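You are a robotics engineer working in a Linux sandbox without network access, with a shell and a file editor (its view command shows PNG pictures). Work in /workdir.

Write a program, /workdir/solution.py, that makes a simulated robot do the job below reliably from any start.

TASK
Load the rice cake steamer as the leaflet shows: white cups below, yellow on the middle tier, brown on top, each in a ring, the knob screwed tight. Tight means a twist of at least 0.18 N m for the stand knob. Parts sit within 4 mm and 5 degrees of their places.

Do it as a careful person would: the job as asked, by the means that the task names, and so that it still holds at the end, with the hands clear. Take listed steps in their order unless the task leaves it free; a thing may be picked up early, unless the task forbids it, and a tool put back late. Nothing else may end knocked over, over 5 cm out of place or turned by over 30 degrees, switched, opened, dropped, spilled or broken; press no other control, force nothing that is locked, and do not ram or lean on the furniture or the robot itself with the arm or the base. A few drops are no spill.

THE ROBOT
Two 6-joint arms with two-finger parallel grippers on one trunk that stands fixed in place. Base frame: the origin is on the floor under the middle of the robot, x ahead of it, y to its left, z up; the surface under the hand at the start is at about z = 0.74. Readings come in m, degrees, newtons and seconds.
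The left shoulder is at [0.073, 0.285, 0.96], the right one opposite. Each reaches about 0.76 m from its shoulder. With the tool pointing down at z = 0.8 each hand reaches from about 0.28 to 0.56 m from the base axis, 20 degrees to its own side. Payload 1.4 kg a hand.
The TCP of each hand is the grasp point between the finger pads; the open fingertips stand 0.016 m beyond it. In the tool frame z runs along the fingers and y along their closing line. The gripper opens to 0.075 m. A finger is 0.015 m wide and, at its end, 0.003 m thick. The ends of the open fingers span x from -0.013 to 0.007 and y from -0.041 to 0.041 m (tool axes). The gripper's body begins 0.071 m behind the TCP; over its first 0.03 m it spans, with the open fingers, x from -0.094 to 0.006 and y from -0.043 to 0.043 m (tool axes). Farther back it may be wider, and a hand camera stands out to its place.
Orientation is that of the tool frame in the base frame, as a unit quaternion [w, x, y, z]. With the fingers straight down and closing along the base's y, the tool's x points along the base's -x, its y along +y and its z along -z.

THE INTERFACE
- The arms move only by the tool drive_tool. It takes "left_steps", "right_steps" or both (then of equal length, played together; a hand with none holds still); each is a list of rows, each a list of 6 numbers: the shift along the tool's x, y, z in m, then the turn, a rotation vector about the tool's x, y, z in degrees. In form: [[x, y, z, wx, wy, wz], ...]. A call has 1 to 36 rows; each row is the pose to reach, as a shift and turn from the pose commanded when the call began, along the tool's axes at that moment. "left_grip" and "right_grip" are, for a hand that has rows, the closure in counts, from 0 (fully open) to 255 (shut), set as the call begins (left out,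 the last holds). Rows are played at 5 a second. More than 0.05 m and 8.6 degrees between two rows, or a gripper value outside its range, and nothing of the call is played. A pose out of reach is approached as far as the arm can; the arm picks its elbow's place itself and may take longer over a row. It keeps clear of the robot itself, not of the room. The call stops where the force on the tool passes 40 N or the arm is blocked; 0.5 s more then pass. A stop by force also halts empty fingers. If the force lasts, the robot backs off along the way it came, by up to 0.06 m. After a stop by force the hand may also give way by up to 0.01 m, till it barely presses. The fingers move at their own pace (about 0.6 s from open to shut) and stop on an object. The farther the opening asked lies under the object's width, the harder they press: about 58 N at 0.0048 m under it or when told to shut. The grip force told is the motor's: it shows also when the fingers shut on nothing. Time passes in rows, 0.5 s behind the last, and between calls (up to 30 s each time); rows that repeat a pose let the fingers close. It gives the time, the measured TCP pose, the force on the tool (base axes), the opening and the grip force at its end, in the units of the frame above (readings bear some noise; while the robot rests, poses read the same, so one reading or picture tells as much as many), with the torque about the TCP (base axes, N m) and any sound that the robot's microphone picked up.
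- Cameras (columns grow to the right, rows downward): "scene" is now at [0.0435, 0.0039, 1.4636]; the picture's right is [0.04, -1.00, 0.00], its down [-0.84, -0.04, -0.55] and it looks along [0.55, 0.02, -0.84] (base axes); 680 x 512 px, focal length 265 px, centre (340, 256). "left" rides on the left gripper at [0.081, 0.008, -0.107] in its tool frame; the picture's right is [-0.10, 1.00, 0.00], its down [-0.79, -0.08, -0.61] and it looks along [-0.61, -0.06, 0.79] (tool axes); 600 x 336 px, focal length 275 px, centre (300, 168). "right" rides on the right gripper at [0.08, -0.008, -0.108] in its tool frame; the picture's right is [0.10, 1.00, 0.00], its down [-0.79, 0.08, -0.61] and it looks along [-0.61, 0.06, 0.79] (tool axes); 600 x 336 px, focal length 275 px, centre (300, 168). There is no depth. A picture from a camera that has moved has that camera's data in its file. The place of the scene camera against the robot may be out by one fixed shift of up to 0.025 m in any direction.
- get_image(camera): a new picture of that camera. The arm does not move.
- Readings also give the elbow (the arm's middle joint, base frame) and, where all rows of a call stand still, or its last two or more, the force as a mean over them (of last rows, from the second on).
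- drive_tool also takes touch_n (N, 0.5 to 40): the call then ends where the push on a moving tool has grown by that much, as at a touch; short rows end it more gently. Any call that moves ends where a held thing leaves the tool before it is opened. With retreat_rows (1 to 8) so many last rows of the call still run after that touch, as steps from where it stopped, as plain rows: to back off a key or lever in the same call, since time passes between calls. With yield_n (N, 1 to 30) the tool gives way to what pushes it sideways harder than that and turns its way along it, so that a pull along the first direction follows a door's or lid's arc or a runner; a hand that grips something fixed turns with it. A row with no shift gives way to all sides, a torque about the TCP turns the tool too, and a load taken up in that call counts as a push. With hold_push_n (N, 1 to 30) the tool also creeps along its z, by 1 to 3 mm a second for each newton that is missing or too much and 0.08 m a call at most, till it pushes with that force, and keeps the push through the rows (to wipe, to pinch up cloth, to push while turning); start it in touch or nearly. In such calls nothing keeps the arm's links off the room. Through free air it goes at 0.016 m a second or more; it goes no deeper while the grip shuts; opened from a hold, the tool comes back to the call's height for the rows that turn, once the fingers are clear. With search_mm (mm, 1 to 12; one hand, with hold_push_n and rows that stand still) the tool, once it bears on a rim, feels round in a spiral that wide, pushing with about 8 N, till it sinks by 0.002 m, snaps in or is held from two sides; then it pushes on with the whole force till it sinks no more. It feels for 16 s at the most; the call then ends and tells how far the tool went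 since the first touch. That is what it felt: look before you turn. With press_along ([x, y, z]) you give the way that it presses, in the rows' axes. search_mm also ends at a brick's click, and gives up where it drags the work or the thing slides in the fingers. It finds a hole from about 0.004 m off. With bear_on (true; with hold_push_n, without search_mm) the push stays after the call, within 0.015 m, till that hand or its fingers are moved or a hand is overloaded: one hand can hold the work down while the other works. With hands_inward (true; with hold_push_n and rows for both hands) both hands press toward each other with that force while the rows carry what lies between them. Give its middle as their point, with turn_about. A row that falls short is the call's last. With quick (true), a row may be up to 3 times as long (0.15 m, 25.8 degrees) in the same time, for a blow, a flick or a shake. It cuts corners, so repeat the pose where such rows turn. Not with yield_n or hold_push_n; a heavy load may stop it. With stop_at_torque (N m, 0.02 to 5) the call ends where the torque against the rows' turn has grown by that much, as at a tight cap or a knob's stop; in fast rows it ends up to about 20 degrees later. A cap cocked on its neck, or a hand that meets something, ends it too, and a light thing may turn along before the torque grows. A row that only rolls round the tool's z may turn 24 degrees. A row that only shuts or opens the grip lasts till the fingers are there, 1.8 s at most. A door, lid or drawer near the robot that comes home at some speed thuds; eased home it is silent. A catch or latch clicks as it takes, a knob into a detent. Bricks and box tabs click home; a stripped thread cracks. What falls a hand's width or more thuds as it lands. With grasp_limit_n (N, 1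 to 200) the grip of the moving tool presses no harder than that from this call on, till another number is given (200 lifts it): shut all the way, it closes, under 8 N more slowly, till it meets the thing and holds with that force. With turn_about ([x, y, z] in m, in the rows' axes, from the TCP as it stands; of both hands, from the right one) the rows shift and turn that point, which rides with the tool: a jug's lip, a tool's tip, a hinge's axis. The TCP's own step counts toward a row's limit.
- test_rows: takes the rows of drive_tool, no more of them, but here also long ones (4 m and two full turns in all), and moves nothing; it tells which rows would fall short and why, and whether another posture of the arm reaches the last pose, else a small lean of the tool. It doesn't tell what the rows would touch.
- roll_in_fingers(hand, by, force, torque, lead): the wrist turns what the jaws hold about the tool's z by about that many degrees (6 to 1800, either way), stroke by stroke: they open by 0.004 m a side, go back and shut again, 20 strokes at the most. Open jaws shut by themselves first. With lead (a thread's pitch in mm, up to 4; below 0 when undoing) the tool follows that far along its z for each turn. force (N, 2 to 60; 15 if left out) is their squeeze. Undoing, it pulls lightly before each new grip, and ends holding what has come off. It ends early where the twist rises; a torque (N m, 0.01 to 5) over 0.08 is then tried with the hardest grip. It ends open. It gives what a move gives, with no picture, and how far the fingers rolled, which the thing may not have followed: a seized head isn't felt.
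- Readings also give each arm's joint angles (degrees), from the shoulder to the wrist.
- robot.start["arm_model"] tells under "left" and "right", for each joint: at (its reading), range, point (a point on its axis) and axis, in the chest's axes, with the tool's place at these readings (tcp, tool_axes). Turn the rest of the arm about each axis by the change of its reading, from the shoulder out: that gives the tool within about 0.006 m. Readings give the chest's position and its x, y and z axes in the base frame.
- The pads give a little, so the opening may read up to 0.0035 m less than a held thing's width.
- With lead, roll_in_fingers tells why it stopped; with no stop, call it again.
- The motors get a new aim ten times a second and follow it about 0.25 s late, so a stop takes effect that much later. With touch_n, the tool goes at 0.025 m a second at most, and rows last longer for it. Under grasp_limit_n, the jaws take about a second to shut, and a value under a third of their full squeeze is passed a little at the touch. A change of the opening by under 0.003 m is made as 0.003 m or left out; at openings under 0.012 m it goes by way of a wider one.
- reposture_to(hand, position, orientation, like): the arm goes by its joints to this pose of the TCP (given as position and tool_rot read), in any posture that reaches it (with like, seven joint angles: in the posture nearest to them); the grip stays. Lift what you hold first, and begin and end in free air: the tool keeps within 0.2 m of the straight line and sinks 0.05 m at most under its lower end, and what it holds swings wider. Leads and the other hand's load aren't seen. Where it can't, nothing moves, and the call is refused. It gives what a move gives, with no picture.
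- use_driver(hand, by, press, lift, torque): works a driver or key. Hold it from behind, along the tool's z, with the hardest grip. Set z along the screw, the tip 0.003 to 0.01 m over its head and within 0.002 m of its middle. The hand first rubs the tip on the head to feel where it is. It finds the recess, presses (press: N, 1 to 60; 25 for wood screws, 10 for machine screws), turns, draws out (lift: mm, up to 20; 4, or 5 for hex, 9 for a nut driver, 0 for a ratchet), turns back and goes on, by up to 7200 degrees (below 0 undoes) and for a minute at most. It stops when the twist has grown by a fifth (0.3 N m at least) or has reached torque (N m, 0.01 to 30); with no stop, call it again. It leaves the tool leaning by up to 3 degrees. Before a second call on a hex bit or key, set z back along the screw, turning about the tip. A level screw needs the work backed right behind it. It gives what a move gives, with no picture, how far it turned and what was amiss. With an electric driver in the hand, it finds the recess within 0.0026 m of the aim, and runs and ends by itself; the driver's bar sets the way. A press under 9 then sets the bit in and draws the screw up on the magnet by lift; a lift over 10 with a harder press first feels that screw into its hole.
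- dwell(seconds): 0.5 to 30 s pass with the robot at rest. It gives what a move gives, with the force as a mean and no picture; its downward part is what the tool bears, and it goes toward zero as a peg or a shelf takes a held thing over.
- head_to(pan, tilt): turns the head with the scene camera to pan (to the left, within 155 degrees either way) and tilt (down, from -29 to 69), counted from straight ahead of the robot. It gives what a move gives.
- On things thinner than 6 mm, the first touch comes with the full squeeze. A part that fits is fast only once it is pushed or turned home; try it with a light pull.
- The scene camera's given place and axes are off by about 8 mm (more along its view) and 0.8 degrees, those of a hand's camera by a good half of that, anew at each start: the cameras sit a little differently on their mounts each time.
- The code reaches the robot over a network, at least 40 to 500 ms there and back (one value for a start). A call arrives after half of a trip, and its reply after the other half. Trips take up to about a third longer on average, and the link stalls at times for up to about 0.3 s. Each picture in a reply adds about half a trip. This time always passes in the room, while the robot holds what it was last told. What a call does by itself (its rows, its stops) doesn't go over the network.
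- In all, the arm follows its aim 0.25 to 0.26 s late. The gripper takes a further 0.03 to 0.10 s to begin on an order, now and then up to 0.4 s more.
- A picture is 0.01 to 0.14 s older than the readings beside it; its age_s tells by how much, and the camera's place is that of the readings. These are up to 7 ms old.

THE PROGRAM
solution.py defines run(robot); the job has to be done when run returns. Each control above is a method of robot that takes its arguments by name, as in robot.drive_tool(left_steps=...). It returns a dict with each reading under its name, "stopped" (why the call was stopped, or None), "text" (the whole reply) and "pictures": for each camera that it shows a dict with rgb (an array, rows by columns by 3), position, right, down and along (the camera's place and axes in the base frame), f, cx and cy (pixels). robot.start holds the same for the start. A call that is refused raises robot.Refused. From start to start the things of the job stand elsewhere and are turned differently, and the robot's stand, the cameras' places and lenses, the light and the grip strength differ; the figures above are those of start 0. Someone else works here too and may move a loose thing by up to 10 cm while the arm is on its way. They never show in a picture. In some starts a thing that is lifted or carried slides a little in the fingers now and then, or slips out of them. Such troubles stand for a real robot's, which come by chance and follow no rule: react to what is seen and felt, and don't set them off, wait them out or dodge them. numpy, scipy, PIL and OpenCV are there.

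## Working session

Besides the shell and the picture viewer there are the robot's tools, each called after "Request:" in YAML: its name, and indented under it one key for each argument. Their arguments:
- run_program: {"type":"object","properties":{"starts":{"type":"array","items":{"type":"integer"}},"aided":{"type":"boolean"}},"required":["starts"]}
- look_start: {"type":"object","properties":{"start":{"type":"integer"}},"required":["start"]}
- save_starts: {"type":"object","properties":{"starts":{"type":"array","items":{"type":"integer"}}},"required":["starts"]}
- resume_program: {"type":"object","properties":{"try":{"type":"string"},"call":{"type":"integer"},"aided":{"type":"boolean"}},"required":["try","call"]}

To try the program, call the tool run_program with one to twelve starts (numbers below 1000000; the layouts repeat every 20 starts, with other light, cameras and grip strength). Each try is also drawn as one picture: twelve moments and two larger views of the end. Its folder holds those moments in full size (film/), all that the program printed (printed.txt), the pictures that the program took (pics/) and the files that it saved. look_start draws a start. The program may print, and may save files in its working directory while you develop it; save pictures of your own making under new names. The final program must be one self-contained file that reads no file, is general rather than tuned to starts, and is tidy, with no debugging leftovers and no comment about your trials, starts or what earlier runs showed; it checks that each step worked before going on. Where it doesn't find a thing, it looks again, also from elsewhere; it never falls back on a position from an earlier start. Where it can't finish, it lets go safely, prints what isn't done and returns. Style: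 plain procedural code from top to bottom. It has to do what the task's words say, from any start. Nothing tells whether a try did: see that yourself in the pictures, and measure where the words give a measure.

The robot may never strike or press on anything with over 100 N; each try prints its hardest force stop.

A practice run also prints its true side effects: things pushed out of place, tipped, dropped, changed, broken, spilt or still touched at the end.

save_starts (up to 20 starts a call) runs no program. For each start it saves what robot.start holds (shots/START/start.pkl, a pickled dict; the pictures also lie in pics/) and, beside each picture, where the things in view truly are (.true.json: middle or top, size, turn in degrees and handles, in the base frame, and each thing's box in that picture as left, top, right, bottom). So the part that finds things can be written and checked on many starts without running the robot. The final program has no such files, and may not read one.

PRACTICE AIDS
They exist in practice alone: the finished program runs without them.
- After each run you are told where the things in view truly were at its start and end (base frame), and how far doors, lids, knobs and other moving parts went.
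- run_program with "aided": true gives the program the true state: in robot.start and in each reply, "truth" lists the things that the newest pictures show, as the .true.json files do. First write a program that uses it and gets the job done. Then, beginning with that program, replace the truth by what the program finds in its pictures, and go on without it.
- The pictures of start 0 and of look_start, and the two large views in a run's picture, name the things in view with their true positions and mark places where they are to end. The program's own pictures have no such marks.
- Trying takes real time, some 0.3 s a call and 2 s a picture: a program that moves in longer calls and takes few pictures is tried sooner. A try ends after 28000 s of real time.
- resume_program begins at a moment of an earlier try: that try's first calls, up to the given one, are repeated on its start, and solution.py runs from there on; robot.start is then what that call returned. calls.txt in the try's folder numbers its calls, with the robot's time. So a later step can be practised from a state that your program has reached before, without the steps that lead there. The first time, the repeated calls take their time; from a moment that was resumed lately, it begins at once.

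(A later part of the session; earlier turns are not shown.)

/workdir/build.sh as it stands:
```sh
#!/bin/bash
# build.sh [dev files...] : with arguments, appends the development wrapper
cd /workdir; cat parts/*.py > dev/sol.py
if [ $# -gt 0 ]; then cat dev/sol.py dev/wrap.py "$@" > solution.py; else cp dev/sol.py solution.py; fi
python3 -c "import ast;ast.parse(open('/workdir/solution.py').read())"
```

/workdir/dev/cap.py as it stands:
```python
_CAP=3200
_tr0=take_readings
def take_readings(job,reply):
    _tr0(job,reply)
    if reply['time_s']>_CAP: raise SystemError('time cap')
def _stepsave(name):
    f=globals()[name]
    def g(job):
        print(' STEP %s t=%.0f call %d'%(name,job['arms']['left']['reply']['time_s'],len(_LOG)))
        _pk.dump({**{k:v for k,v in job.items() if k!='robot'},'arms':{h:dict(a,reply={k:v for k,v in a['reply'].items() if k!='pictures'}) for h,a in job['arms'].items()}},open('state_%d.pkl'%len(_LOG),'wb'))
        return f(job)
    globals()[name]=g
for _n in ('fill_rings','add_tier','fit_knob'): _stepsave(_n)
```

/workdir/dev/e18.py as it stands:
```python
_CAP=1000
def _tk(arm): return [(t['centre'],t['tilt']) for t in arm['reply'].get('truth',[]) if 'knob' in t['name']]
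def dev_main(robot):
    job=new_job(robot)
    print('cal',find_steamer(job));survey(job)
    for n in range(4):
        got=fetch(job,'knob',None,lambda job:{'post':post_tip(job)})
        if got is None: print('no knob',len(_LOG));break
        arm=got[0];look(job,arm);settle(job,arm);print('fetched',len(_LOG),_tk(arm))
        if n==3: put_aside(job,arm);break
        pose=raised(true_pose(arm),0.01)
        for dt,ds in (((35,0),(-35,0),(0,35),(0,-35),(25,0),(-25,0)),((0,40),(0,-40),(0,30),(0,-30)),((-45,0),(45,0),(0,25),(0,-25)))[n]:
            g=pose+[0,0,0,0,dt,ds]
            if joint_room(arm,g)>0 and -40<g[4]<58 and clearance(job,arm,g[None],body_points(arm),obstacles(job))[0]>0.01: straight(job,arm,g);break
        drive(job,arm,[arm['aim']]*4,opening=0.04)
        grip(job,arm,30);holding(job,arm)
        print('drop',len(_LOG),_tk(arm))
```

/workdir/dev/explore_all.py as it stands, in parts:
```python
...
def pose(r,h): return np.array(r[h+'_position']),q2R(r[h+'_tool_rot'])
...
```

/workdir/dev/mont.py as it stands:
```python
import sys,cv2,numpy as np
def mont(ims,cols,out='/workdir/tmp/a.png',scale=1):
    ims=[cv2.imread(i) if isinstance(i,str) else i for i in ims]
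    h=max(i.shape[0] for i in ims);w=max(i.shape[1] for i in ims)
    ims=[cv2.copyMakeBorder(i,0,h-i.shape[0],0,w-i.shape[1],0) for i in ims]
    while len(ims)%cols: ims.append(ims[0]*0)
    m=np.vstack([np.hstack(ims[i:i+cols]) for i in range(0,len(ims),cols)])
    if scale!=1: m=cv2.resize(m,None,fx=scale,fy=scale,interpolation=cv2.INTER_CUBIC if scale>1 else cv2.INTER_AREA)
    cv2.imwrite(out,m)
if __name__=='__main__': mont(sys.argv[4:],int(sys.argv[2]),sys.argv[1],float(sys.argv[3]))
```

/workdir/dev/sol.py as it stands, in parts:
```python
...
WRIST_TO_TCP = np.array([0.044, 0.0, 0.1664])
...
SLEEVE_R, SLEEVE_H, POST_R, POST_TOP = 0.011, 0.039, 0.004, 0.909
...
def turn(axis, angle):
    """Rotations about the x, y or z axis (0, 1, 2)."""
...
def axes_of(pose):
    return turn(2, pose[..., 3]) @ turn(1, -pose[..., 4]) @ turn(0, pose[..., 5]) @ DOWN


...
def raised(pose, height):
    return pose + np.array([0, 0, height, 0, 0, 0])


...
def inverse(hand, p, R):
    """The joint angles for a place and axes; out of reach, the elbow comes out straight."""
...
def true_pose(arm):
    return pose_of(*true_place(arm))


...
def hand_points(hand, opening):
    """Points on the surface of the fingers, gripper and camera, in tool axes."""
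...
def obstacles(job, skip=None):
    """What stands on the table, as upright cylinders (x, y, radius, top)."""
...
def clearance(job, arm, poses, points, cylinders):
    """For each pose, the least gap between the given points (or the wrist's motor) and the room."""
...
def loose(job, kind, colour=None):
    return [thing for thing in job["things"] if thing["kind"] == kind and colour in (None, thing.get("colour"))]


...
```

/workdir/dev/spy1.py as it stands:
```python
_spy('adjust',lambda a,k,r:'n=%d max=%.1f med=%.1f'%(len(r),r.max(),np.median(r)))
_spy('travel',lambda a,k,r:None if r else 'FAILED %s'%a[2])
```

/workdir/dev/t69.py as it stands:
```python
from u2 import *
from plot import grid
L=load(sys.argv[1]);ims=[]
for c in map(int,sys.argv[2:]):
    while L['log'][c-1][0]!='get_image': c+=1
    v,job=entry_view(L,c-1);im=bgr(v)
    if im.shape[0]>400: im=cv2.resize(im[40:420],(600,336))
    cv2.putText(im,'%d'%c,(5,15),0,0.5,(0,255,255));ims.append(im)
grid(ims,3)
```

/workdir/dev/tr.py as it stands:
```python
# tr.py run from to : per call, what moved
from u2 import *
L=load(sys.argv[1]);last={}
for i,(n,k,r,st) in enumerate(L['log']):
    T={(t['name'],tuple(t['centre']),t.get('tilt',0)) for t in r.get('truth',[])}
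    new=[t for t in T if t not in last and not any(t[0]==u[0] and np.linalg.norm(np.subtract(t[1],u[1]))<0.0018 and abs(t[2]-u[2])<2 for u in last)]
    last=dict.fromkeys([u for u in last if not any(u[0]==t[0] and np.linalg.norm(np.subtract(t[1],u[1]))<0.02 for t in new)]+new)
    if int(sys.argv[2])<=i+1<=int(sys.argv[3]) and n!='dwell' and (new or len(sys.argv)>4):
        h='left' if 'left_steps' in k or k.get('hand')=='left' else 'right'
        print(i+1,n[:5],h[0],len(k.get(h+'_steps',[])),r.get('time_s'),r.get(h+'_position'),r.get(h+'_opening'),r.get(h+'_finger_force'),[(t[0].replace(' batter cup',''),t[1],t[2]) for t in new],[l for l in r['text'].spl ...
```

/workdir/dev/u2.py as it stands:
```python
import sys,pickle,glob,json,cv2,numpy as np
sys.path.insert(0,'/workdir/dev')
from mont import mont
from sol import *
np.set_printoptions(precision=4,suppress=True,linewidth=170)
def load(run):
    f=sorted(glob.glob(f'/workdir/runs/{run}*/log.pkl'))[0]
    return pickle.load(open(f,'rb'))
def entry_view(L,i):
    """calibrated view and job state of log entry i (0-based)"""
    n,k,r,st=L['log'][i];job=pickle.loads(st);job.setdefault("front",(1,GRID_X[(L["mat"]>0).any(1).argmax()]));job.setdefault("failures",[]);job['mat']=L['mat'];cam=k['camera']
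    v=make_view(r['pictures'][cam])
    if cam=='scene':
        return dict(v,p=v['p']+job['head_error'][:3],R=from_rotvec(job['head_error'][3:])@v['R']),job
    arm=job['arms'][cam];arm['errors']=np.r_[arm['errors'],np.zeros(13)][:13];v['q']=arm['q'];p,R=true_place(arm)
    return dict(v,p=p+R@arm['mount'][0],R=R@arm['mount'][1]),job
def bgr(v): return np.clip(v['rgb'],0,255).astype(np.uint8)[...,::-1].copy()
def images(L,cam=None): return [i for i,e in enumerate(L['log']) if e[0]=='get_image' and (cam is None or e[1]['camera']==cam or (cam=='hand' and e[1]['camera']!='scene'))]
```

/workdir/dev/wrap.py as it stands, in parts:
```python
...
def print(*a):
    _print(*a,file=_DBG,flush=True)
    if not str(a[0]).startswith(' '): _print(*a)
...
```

```bash
cd /workdir; sed -i 's/_CAP=1000/_CAP=800/' dev/e18.py; sed -i "s/        print('drop',len(_LOG),_tk(arm))/        print('drop',len(_LOG),_tk(arm))\n        if _tk(arm) and _tk(arm)[0][0][2]<0.5: break/" dev/e18.py; tail -4 dev/e18.py; ./build.sh dev/spy1.py dev/spy2.py dev/cap.py dev/e18.py
```

```text
        drive(job,arm,[arm['aim']]*4,opening=0.04)
        grip(job,arm,30);holding(job,arm)
        print('drop',len(_LOG),_tk(arm))
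        if _tk(arm) and _tk(arm)[0][0][2]<0.5: break
```

Request:
run_program:
  starts: [47,33,51,60,70]
  aided: true

```text
start 47: the program ran to its end; ended at 381 s after 196 calls; force stops 0; side effects: none; picture: runs/042_start47/film.png
truly, at the start (base frame, m): steamer stand middle [0.418, 0.158, 0.829], turned -90.0 degrees; white batter cup middle [0.302, -0.147, 0.764], turned 90.0 degrees; white batter cup middle [0.256, 0.081, 0.764], turned -1.0 degrees; white batter cup middle [0.492, -0.068, 0.764], turned 90.0 degrees; white batter cup middle [0.492, -0.148, 0.764], turned 90.0 degrees; steamer tier middle [0.474, 0.357, 0.771], turned -70.0 degrees; yellow batter cup middle [0.474, -0.236, 0.764], turned -161.0 degrees; yellow batter cup middle [0.397, -0.227, 0.764], turned 90.0 degrees; yellow batter cup middle [0.397, -0.067, 0.764], turned 90.0 degrees; yellow batter cup middle [0.397, -0.147, 0.764], turned 90.0 degrees; steamer tier middle [0.324, 0.493, 0.771], turned -50.0 degrees; brown batter cup middle [0.276, -0.219, 0.764], turned -139.0 degrees; brown batter cup middle [0.255, 0.162, 0.764], turned 141.0 degrees; brown batter cup middle [0.492, 0.012, 0.764], turned 90.0 degrees; brown batter cup middle [0.283, -0.075, 0.764], turned -5.0 degrees; stand knob middle [0.256, 0.332, 0.762], turned -179.0 degrees
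truly, at the end (base frame, m): steamer stand middle [0.418, 0.158, 0.829], turned -90.0 degrees; white batter cup middle [0.302, -0.147, 0.764], turned 90.0 degrees; white batter cup middle [0.256, 0.081, 0.764], turned -1.0 degrees; white batter cup middle [0.492, -0.068, 0.764], turned 90.0 degrees; white batter cup middle [0.492, -0.148, 0.764], turned 90.0 degrees; steamer tier middle [0.474, 0.357, 0.771], turned -70.0 degrees; yellow batter cup middle [0.474, -0.236, 0.764], turned -161.0 degrees; yellow batter cup middle [0.397, -0.227, 0.764], turned 90.0 degrees; yellow batter cup middle [0.397, -0.067, 0.764], turned 90.0 degrees; yellow batter cup middle [0.397, -0.147, 0.764], turned 90.0 degrees; steamer tier middle [0.324, 0.493, 0.771], turned -50.0 degrees; brown batter cup middle [0.276, -0.219, 0.764], turned -139.0 degrees; brown batter cup middle [0.255, 0.162, 0.764], turned 141.0 degrees; brown batter cup middle [0.492, 0.012, 0.764], turned 90.0 degrees; brown batter cup middle [0.283, -0.075, 0.764], turned -5.0 degrees; stand knob middle [0.307, 0.333, 0.762], turned 67.0 degrees
cal True
fetched 57 [([0.258, 0.333, 0.809], 1)]
drop 60 [([0.252, 0.312, 0.762], 0)]
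fetched 78 [([0.256, 0.312, 0.807], 0)]
drop 81 [([0.253, 0.29, 0.764], 82)]
fetched 150 [([0.333, 0.289, 0.807], 0)]
drop 155 [([0.34, 0.291, 0.764], 82)]
fetched 191 [([0.306, 0.331, 0.806], 0)]

start 33: the program ran to its end; ended at 402 s after 214 calls; force stops 0; side effects: none; picture: runs/042_start33/film.png
truly, at the start (base frame, m): steamer stand middle [0.415, 0.103, 0.829], turned -90.0 degrees; white batter cup middle [0.325, -0.214, 0.764], turned -162.0 degrees; white batter cup middle [0.353, -0.039, 0.764], turned -111.0 degrees; white batter cup middle [0.5, -0.132, 0.764], turned 161.0 degrees; white batter cup middle [0.252, -0.2, 0.764], turned 163.0 degrees; steamer tier middle [0.47, 0.303, 0.771], turned -70.0 degrees; yellow batter cup middle [0.53, -0.271, 0.764], turned 12.0 degrees; yellow batter cup middle [0.436, -0.252, 0.764], turned -33.0 degrees; yellow batter cup middle [0.421, -0.349, 0.754], turned 73.0 degrees; yellow batter cup middle [0.395, -0.178, 0.764], turned -78.0 degrees; steamer tier middle [0.32, 0.438, 0.771], turned -50.0 degrees; brown batter cup middle [0.249, -0.294, 0.764], turned 107.0 degrees; brown batter cup middle [0.29, 0.188, 0.764], turned -104.0 degrees; brown batter cup middle [0.542, -0.049, 0.764], turned -37.0 degrees; brown batter cup middle [0.3, -0.122, 0.764], turned 90.0 degrees; stand knob middle [0.284, 0.262, 0.762], turned 138.0 degrees
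truly, at the end (base frame, m): steamer stand middle [0.415, 0.103, 0.829], turned -90.0 degrees; white batter cup middle [0.325, -0.214, 0.764], turned -162.0 degrees; white batter cup middle [0.353, -0.039, 0.764], turned -111.0 degrees; white batter cup middle [0.5, -0.132, 0.764], turned 161.0 degrees; white batter cup middle [0.252, -0.2, 0.764], turned 163.0 degrees; steamer tier middle [0.47, 0.303, 0.771], turned -70.0 degrees; yellow batter cup middle [0.53, -0.271, 0.764], turned 12.0 degrees; yellow batter cup middle [0.436, -0.252, 0.764], turned -33.0 degrees; yellow batter cup middle [0.421, -0.349, 0.754], turned 73.0 degrees; yellow batter cup middle [0.395, -0.178, 0.764], turned -78.0 degrees; steamer tier middle [0.32, 0.438, 0.771], turned -50.0 degrees; brown batter cup middle [0.249, -0.294, 0.764], turned 107.0 degrees; brown batter cup middle [0.29, 0.188, 0.764], turned -104.0 degrees; brown batter cup middle [0.542, -0.049, 0.764], turned -37.0 degrees; brown batter cup middle [0.3, -0.122, 0.764], turned 90.0 degrees; stand knob middle [0.309, 0.287, 0.762], turned 110.0 degrees
cal True
fetched 57 [([0.286, 0.262, 0.808], 0)]
drop 60 [([0.279, 0.273, 0.762], 0)]
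fetched 77 [([0.281, 0.273, 0.807], 0)]
drop 80 [([0.316, 0.325, 0.762], 180)]
fetched 143 [([0.299, 0.279, 0.806], 0)]
drop 148 [([0.308, 0.326, 0.762], 180)]
fetched 209 [([0.302, 0.293, 0.807], 0)]

start 51: the program ran to its end; ended at 758 s after 358 calls; force stops 0; side effects: none; picture: runs/042_start51/film.png
truly, at the start (base frame, m): steamer stand middle [0.378, 0.058, 0.829], turned 5.0 degrees; white batter cup middle [0.23, -0.235, 0.764], turned -84.0 degrees; white batter cup middle [0.253, -0.069, 0.764], turned 91.0 degrees; white batter cup middle [0.418, -0.169, 0.764], turned 167.0 degrees; white batter cup middle [0.485, -0.224, 0.764], turned -85.0 degrees; steamer tier middle [0.415, 0.28, 0.771], turned -69.0 degrees; yellow batter cup middle [0.472, -0.297, 0.764], turned 88.0 degrees; yellow batter cup middle [0.354, -0.306, 0.764], turned 91.0 degrees; yellow batter cup middle [0.35, -0.146, 0.764], turned 91.0 degrees; yellow batter cup middle [0.352, -0.226, 0.764], turned 91.0 degrees; steamer tier middle [0.262, 0.412, 0.771], turned -49.0 degrees; brown batter cup middle [0.259, -0.309, 0.764], turned 91.0 degrees; brown batter cup middle [0.216, 0.063, 0.764], turned -149.0 degrees; brown batter cup middle [0.443, -0.064, 0.764], turned 91.0 degrees; brown batter cup middle [0.201, -0.167, 0.764], turned 10.0 degrees; stand knob middle [0.258, 0.205, 0.762], turned -124.0 degrees
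truly, at the end (base frame, m): steamer stand middle [0.385, 0.053, 0.829], turned 5.0 degrees; white batter cup middle [0.23, -0.235, 0.764], turned -84.0 degrees; white batter cup middle [0.253, -0.069, 0.764], turned 91.0 degrees; white batter cup middle [0.418, -0.169, 0.764], turned 167.0 degrees; white batter cup middle [0.485, -0.224, 0.764], turned -85.0 degrees; steamer tier middle [0.415, 0.28, 0.771], turned -69.0 degrees; yellow batter cup middle [0.472, -0.297, 0.764], turned 88.0 degrees; yellow batter cup middle [0.354, -0.306, 0.764], turned 91.0 degrees; yellow batter cup middle [0.35, -0.146, 0.764], turned 91.0 degrees; yellow batter cup middle [0.352, -0.226, 0.764], turned 91.0 degrees; steamer tier middle [0.262, 0.412, 0.771], turned -49.0 degrees; brown batter cup middle [0.259, -0.309, 0.764], turned 91.0 degrees; brown batter cup middle [0.216, 0.063, 0.764], turned -149.0 degrees; brown batter cup middle [0.443, -0.064, 0.764], turned 91.0 degrees; brown batter cup middle [0.201, -0.167, 0.764], turned 10.0 degrees; stand knob middle [0.286, 0.168, 0.762], turned 146.0 degrees
cal True
fetched 55 [([0.258, 0.206, 0.808], 0)]
drop 58 [([0.257, 0.211, 0.762], 0)]
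fetched 76 [([0.258, 0.211, 0.808], 0)]
drop 79 [([0.249, 0.18, 0.764], 82)]
fetched 212 [([0.263, 0.198, 0.809], 0)]
drop 217 [([0.214, 0.225, 0.762], 180)]
fetched 353 [([0.286, 0.167, 0.807], 0)]

start 60: the program ran to its end; ended at 697 s after 352 calls; force stops 0; side effects: none; picture: runs/042_start60/film.png
truly, at the start (base frame, m): steamer stand middle [0.515, -0.004, 0.829], turned -89.0 degrees; white batter cup middle [0.414, -0.317, 0.764], turned -163.0 degrees; white batter cup middle [0.489, -0.157, 0.764], turned 21.0 degrees; white batter cup middle [0.594, -0.228, 0.764], turned 91.0 degrees; white batter cup middle [0.596, -0.308, 0.764], turned 91.0 degrees; steamer tier middle [0.566, 0.197, 0.771], turned -69.0 degrees; yellow batter cup middle [0.598, -0.416, 0.764], turned -60.0 degrees; yellow batter cup middle [0.514, -0.413, 0.764], turned 53.0 degrees; yellow batter cup middle [0.517, -0.233, 0.764], turned 30.0 degrees; yellow batter cup middle [0.501, -0.31, 0.764], turned 91.0 degrees; steamer tier middle [0.419, 0.411, 0.771], turned -5.0 degrees; brown batter cup middle [0.365, -0.408, 0.764], turned 99.0 degrees; brown batter cup middle [0.37, 0.029, 0.764], turned 85.0 degrees; brown batter cup middle [0.593, -0.148, 0.764], turned 91.0 degrees; brown batter cup middle [0.37, -0.235, 0.764], turned -164.0 degrees; stand knob middle [0.351, -0.075, 0.762], turned 66.0 degrees
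truly, at the end (base frame, m): steamer stand middle [0.515, -0.004, 0.829], turned -89.0 degrees; white batter cup middle [0.414, -0.317, 0.764], turned -163.0 degrees; white batter cup middle [0.489, -0.157, 0.764], turned 21.0 degrees; white batter cup middle [0.594, -0.228, 0.764], turned 91.0 degrees; white batter cup middle [0.596, -0.308, 0.764], turned 91.0 degrees; steamer tier middle [0.566, 0.197, 0.771], turned -69.0 degrees; yellow batter cup middle [0.598, -0.416, 0.764], turned -60.0 degrees; yellow batter cup middle [0.514, -0.413, 0.764], turned 53.0 degrees; yellow batter cup middle [0.517, -0.233, 0.764], turned 30.0 degrees; yellow batter cup middle [0.501, -0.31, 0.764], turned 91.0 degrees; steamer tier middle [0.419, 0.411, 0.771], turned -5.0 degrees; brown batter cup middle [0.365, -0.408, 0.764], turned 99.0 degrees; brown batter cup middle [0.37, 0.029, 0.764], turned 85.0 degrees; brown batter cup middle [0.593, -0.148, 0.764], turned 91.0 degrees; brown batter cup middle [0.37, -0.235, 0.764], turned -164.0 degrees; stand knob middle [0.41, -0.118, 0.762], turned 147.0 degrees
cal True
fetched 57 [([0.352, -0.076, 0.807], 0)]
drop 60 [([0.398, -0.027, 0.762], 180)]
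fetched 134 [([0.406, -0.119, 0.807], 0)]
drop 137 [([0.423, -0.042, 0.762], 180)]
fetched 258 [([0.393, 0.154, 0.808], 0)]
drop 261 [([0.345, 0.177, 0.762], 180)]
fetched 347 [([0.398, -0.127, 0.807], 1)]

start 70: the program ran to its end; ended at 172 s after 92 calls; force stops 0; side effects: cups knob on the floor; picture: runs/042_start70/film.png
truly, at the start (base frame, m): steamer stand middle [0.468, 0.062, 0.829], turned -90.0 degrees; white batter cup middle [0.323, -0.234, 0.764], turned -136.0 degrees; white batter cup middle [0.322, -0.046, 0.764], turned -31.0 degrees; white batter cup middle [0.542, -0.163, 0.764], turned 90.0 degrees; white batter cup middle [0.552, -0.25, 0.764], turned -142.0 degrees; steamer tier middle [0.524, 0.262, 0.771], turned -70.0 degrees; yellow batter cup middle [0.541, -0.323, 0.764], turned 90.0 degrees; yellow batter cup middle [0.431, -0.317, 0.764], turned 0.0 degrees; yellow batter cup middle [0.447, -0.163, 0.764], turned 90.0 degrees; yellow batter cup middle [0.466, -0.228, 0.764], turned -16.0 degrees; steamer tier middle [0.375, 0.398, 0.771], turned -50.0 degrees; brown batter cup middle [0.351, -0.322, 0.764], turned 90.0 degrees; brown batter cup middle [0.296, -0.145, 0.764], turned 143.0 degrees; brown batter cup middle [0.632, -0.282, 0.759], turned 108.0 degrees; brown batter cup middle [0.435, -0.431, 0.754], turned -5.0 degrees; stand knob middle [0.304, 0.125, 0.762], turned -64.0 degrees
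truly, at the end (base frame, m): steamer stand middle [0.468, 0.062, 0.829], turned -90.0 degrees; white batter cup middle [0.323, -0.234, 0.764], turned -136.0 degrees; white batter cup middle [0.322, -0.046, 0.764], turned -31.0 degrees; white batter cup middle [0.542, -0.163, 0.764], turned 90.0 degrees; white batter cup middle [0.552, -0.25, 0.764], turned -142.0 degrees; steamer tier middle [0.524, 0.262, 0.771], turned -70.0 degrees; yellow batter cup middle [0.541, -0.323, 0.764], turned 90.0 degrees; yellow batter cup middle [0.431, -0.317, 0.764], turned 0.0 degrees; yellow batter cup middle [0.447, -0.163, 0.764], turned 90.0 degrees; yellow batter cup middle [0.466, -0.228, 0.764], turned -16.0 degrees; steamer tier middle [0.375, 0.398, 0.771], turned -50.0 degrees; brown batter cup middle [0.351, -0.322, 0.764], turned 90.0 degrees; brown batter cup middle [0.296, -0.145, 0.764], turned 143.0 degrees; brown batter cup middle [0.632, -0.282, 0.759], turned 108.0 degrees; brown batter cup middle [0.435, -0.431, 0.754], turned -5.0 degrees; stand knob middle [0.558, -0.115, 0.014], turned 132.0 degrees
cal True
fetched 65 [([0.306, 0.125, 0.806], 0)]
drop 68 [([0.297, 0.137, 0.762], 0)]
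fetched 89 [([0.299, 0.137, 0.807], 0)]
drop 92 [([0.558, -0.115, 0.014], 82)]
```

```bash
cd /workdir/dev; python3 tr.py 042_start51 76 490 | grep 'steamer stand' | cut -c1-200;  grep  'set_down\|FAILED\|^[a-z]\|find_fallen\|trim False\|straight' ../runs/042_start51/debug.txt | cut -c1-130 | head -60
```

```text
279 drive l 8 592.6 [0.256, 0.2349, 0.771] 0.0518 0.0 [('steamer stand', (0.381, 0.056, 0.829), 0)] []
287 drive l 7 604.1 [0.2577, 0.2321, 0.771] 0.0522 0.1 [('steamer stand', (0.383, 0.055, 0.83), 0)] []
321 drive l 8 692.4 [0.2588, 0.2331, 0.7711] 0.0522 0.0 [('steamer stand', (0.385, 0.053, 0.829), 0)] []
cal True
fetched 55 [([0.258, 0.206, 0.808], 0)]
drop 58 [([0.257, 0.211, 0.762], 0)]
fetched 76 [([0.258, 0.211, 0.808], 0)]
drop 79 [([0.249, 0.18, 0.764], 82)]
  [87] find_fallen_knob 0.43 [0.248 0.181 0.763] dir -168 lean 81 (1.2s)
  [87] take FAILED (1.8s)
  [110] set_down [0.24  0.144 0.75 ] [165.  30.   0.] lean 80
  [116] find_fallen_knob 0.52 [0.239 0.134 0.764] dir -104 lean 82 (2.8s)
  [124] take FAILED (2.3s)
  [131] find_fallen_knob 0.48 [0.24  0.134 0.765] dir -103 lean 87 (2.5s)
  [140] take FAILED (2.1s)
  [147] find_fallen_knob 0.44 [0.239 0.135 0.763] dir -105 lean 80 (2.7s)
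  [165] set_down [0.264 0.216 0.75 ] [-105.    0.    0.] lean 95
  [171] find_fallen_knob 0.42 [0.266 0.195 0.763] dir -104 lean 80 (1.5s)
  [189] set_down [0.264 0.192 0.75 ] [-103.   40.    0.] lean 31
fetched 212 [([0.263, 0.198, 0.809], 0)]
drop 217 [([0.214, 0.225, 0.762], 180)]
  [223] find_fallen_knob 0.57 [0.212 0.226 0.764] dir -20 lean 177 (1.3s)
  [223] take FAILED (1.7s)
  [246] set_down [0.264 0.24  0.75 ] [-69.  40.   0.] lean 106
  [253] find_fallen_knob 0.55 [0.26  0.234 0.764] dir -67 lean 82 (1.3s)
  [253] find_fallen_knob 0.55 [0.26  0.234 0.764] dir -67 lean 82 (1.3s)
  [253] take FAILED (3.0s)
  [262] straight True off [-4.1  2.9  7. ] room 37.6 (0.0s)
  [266] straight True off [-5.2  4.3  7.5] room 37.5 (0.0s)
  [270] straight True off [-4.6  2.5  7.5] room 37.7 (0.0s)
  [274] take FAILED (0.9s)
  [279] straight True off [-5.6  3.1  8.1] room 35.6 (0.0s)
  [283] straight True off [-5.9  1.9  7.1] room 35.9 (0.0s)
  [287] straight True off [-4.   0.3  7.4] room 35.5 (0.0s)
  [291] take FAILED (0.9s)
  [298] find_fallen_knob 0.39 [0.26  0.233 0.764] dir -64 lean 85 (1.1s)
  [298] take FAILED (1.7s)
  [306] take FAILED (1.9s)
  [313] find_fallen_knob 0.46 [0.26  0.233 0.764] dir -65 lean 84 (1.2s)
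  [313] take FAILED (1.8s)
  [337] set_down [0.288 0.168 0.75 ] [-60.  40.   0.] lean 20
fetched 353 [([0.286, 0.167, 0.807], 0)]
  [358] set_down [0.288 0.168 0.75 ] [-45.  10.   0.] lean 3
```

```bash
cd /workdir/dev; awk -F'[][]' '$2>=253 && $2<=292' ../runs/042_start51/debug.txt | cut -c1-150; python3 t69.py 042_start51 259 262 279 ; python3 - <<'EOF'
from u2 import *
L=load('042_start51')
for c in (262,279):
    i=c
    while L['log'][i][0]!='get_image': i+=1
    v,job=entry_view(L,i);arm=job['arms']['left'];pose=true_pose(arm);k=loose(job,'knob')[0]
    pts=hand_points('left',0.052);cyl=obstacles(job,k)
    print(pose,[ (c_.round(3),clearance(job,arm,pose[None],pts,c_[None]).round(3)) for c_ in cyl[:5]])
    P=pose[:3]+pts@axes_of(pose).T;print(P[P[:,2].argsort()[:3]],pts[P[:,2].argsort()[:3]])
EOF
```

```text
  [253] see_again  True 0.40 [0.3 0.4 0.2] lean 9.9
  [253] find_fallen_knob 0.55 [0.26  0.234 0.764] dir -67 lean 82 (1.3s)
  [253] find_fallen_knob 0.55 [0.26  0.234 0.764] dir -67 lean 82 (1.3s)
  [253] take FAILED (3.0s)
  [257] see_top True [-0.  0.  0.] -0.0
  [257] notice fresh [('brown', array([0.216, 0.062]))] missing [] (2.7s)
  [257] survey True n=15 missing [] (2.9s)
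  [257] righting_grip left [0.265 0.222 0.765] lean 82 -> [-66. -27.   1.] 0.36 (0.0s)
  [257] righting_grip right [0.265 0.222 0.765] lean 82 -> [114.  32.  -1.] 0.27 (0.0s)
  [257] crosswise_grip left -> [-78.  -5.  -0.] 0.058 (0.0s)
  [257] crosswise_grip right -> [114.  30.   0.] 0.063 (0.0s)
  [261] see_again  True 0.51 [-2.2  0.6 -8.4] lean 75.9
  [262] straight True off [-4.1  2.9  7. ] room 37.6 (0.0s)
  [264] see_again  True 0.47 [-0.  -0.2  0.4] lean 68.8
  [266] straight True off [-5.2  4.3  7.5] room 37.5 (0.0s)
  [268] see_again  True 0.49 [0.  0.6 0.2] lean 68.2
  [270] straight True off [-4.6  2.5  7.5] room 37.7 (0.0s)
  [272] see_again  True 0.48 [-0.2 -0.2  0.6] lean 67.7
  [274] take FAILED (0.9s)
  [274] righting_grip left [0.262 0.223 0.758] lean 68 -> [-66. -28.  -1.] 0.11 (0.0s)
  [274] righting_grip right [0.262 0.223 0.758] lean 68 -> [114.  33.   1.] 0.08 (0.0s)
  [274] crosswise_grip left -> [101.   0.   0.] 0.016 (0.0s)
  [274] crosswise_grip right -> [-50. -20.  -0.] 0.010 (0.0s)
  [278] see_again  True 0.49 [ 0.  -0.3 -1.5] lean 74.9
  [279] drive_tool None ['the left forearm leant on something, up to 8 N']
  [279] straight True off [-5.6  3.1  8.1] room 35.6 (0.0s)
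  [281] see_again  True 0.49 [-0.1 -0.2  1.5] lean 69.8
  [283] drive_tool None ['the left forearm leant on something, up to 4 N']
  [283] straight True off [-5.9  1.9  7.1] room 35.9 (0.0s)
  [285] see_again  True 0.49 [ 0.1 -0.2 -0.2] lean 69.8
  [287] drive_tool None ['the left forearm leant on something, up to 10 N']
  [287] straight True off [-4.   0.3  7.4] room 35.5 (0.0s)
  [289] see_again  True 0.49 [-0.5 -0.3 -0.3] lean 69.9
  [291] take FAILED (0.9s)
  [291] righting_grip left [0.262 0.222 0.758] lean 70 -> [-66. -30.  -1.] 0.05 (0.0s)
  [291] righting_grip right [0.262 0.222 0.758] lean 70 -> [114.  35.   1.] 0.07 (0.0s)
  [291] crosswise_grip left -> [101.   0.   0.] 0.014 (0.0s)
  [291] crosswise_grip right -> [-50. -20.  -0.] 0.009 (0.0s)
[  0.2541   0.2352   0.768  -67.0124 -28.6772   0.0593] [(array([0.378, 0.058, 0.082, 0.776]), array([0.005])), (array([0.378, 0.058, 0.011, 0.81 ]), array([0.005])), (array([0.378, 0.058, 0.004, 0.909]), array([0.005])), (array([0.262, 0.412, 0.082, 0.759]), array([0.005])), (array([0.262, 0.412, 0.011, 0.792]), array([0.005]))]
[[0.2282 0.2221 0.7486]
 [0.231  0.2233 0.7486]
 [0.2789 0.2436 0.7487]] [[-0.011 -0.029  0.016]
 [-0.011 -0.026  0.016]
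 [-0.011  0.026  0.016]]
[  0.2527   0.2353   0.7688 -66.1128 -28.8753  -2.2544] [(array([0.378, 0.058, 0.082, 0.776]), array([0.004])), (array([0.378, 0.058, 0.011, 0.81 ]), array([0.004])), (array([0.378, 0.058, 0.004, 0.909]), array([0.004])), (array([0.262, 0.412, 0.082, 0.759]), array([0.004])), (array([0.262, 0.412, 0.011, 0.792]), array([0.004]))]
[[0.2792 0.2455 0.7485]
 [0.2765 0.2442 0.7486]
 [0.2294 0.2223 0.7504]] [[-0.011  0.029  0.016]
 [-0.011  0.026  0.016]
 [-0.011 -0.026  0.016]]
```

View /workdir/tmp/a.png

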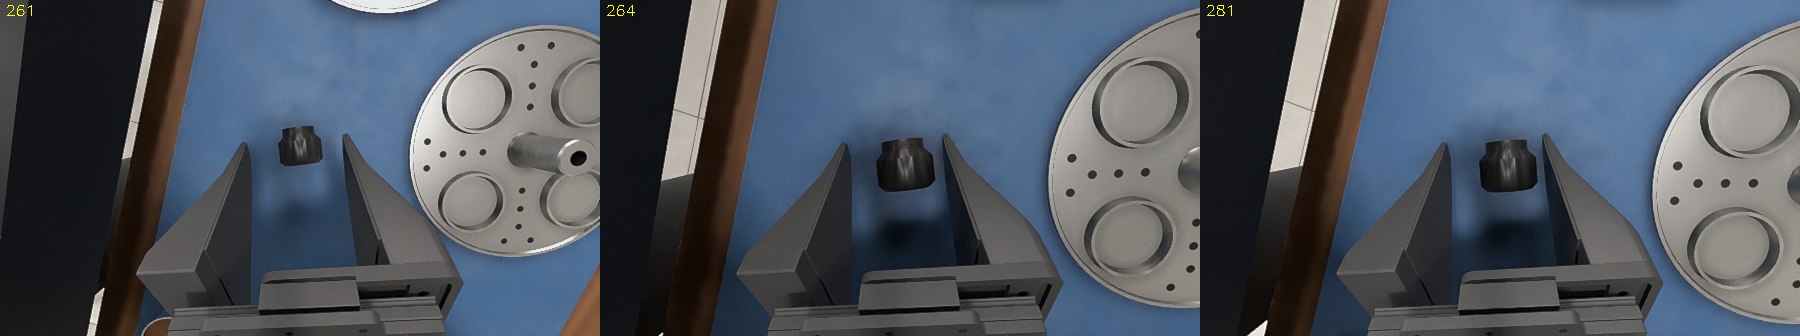

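```bash
cd /workdir/dev; grep -h "leant on\|forearm\|upper arm" ../runs/03[4-9]*/debug.txt ../runs/04*/debug.txt | cut -c1-120 | sort | uniq -c | sort -rn | head; grep -l "leant on" ../runs/03[4-9]*/debug.txt ../runs/04*/debug.txt; python3 - <<'EOF'
from u2 import *
L=load('042_start51')
for c in (262,266,279,283,287,321):
    i=c
    while L['log'][i][0]!='get_image': i+=1
    v,job=entry_view(L,i);arm=job['arms']['left'];pose=true_pose(arm);R=axes_of(pose)
    st=[t for t in L['log'][i-1][2]['truth'] if t['name']=='steamer stand'][0]['centre']
    q=inverse('left',pose[:3],R);link=turn(2,q[0])@turn(1,q[1]+q[2]+q[3]-180);wrist=pose[:3]-R@WRIST_TO_TCP
    tip=np.r_[st[:2],POST_TOP]
    print(c,q.round(),'tip in link',(link.T@(tip-wrist)).round(3),'tip in tool',(R.T@(tip-pose[:3])).round(3),wrist.round(3),[l for l in L['log'][c-1][2]['text'].split('\n') if 'leant' in l])
    print('   gap',clearance(job,arm,raised(pose,0.01)[None],hand_points('left',0.052)[-60:],np.array([[*st[:2],POST_R,POST_TOP+0.01]])))
EOF
```

```text
      1   [321] drive_tool None ['the left forearm leant on something, up to 10 N']
      1   [287] drive_tool None ['the left forearm leant on something, up to 10 N']
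      1   [283] drive_tool None ['the left forearm leant on something, up to 4 N']
      1   [279] drive_tool None ['the left forearm leant on something, up to 8 N']
      1   [206] drive_tool None ['left hand out of reach, approached as far as the arm can: row 16 (row 16: the arm would meet t
      1   [171] drive_tool None ['left hand out of reach, approached as far as the arm can: row 15 (row 15: the arm would meet t
../runs/041_start22/debug.txt
../runs/042_start51/debug.txt
262 [-36.  38. 121.  46.  14. -28.] tip in link [ 0.087 -0.009  0.059] tip in tool [-0.118  0.046 -0.225] [0.3   0.126 0.893] []
   gap [0.03]
266 [-36.  38. 121.  46.  14. -28.] tip in link [ 0.088 -0.01   0.059] tip in tool [-0.119  0.045 -0.226] [0.3   0.127 0.893] []
   gap [0.0302]
279 [-35.  39. 119.  48.  13. -28.] tip in link [ 0.085 -0.018  0.06 ] tip in tool [-0.121  0.036 -0.229] [0.307 0.129 0.893] ['the left forearm leant on something, up to 8 N']
   gap [0.0251]
283 [-35.  39. 119.  48.  13. -28.] tip in link [ 0.087 -0.014  0.061] tip in tool [-0.121  0.041 -0.229] [0.304 0.127 0.893] ['the left forearm leant on something, up to 4 N']
   gap [0.0288]
287 [-35.  39. 119.  48.  13. -28.] tip in link [ 0.086 -0.014  0.059] tip in tool [-0.12   0.039 -0.227] [0.307 0.126 0.893] ['the left forearm leant on something, up to 10 N']
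   gap [0.0272]
321 [-35.  40. 118.  49.  13. -27.] tip in link [ 0.084 -0.017  0.063] tip in tool [-0.12   0.036 -0.231] [0.31  0.126 0.891] ['the left forearm leant on something, up to 10 N']
   gap [0.0264]
```

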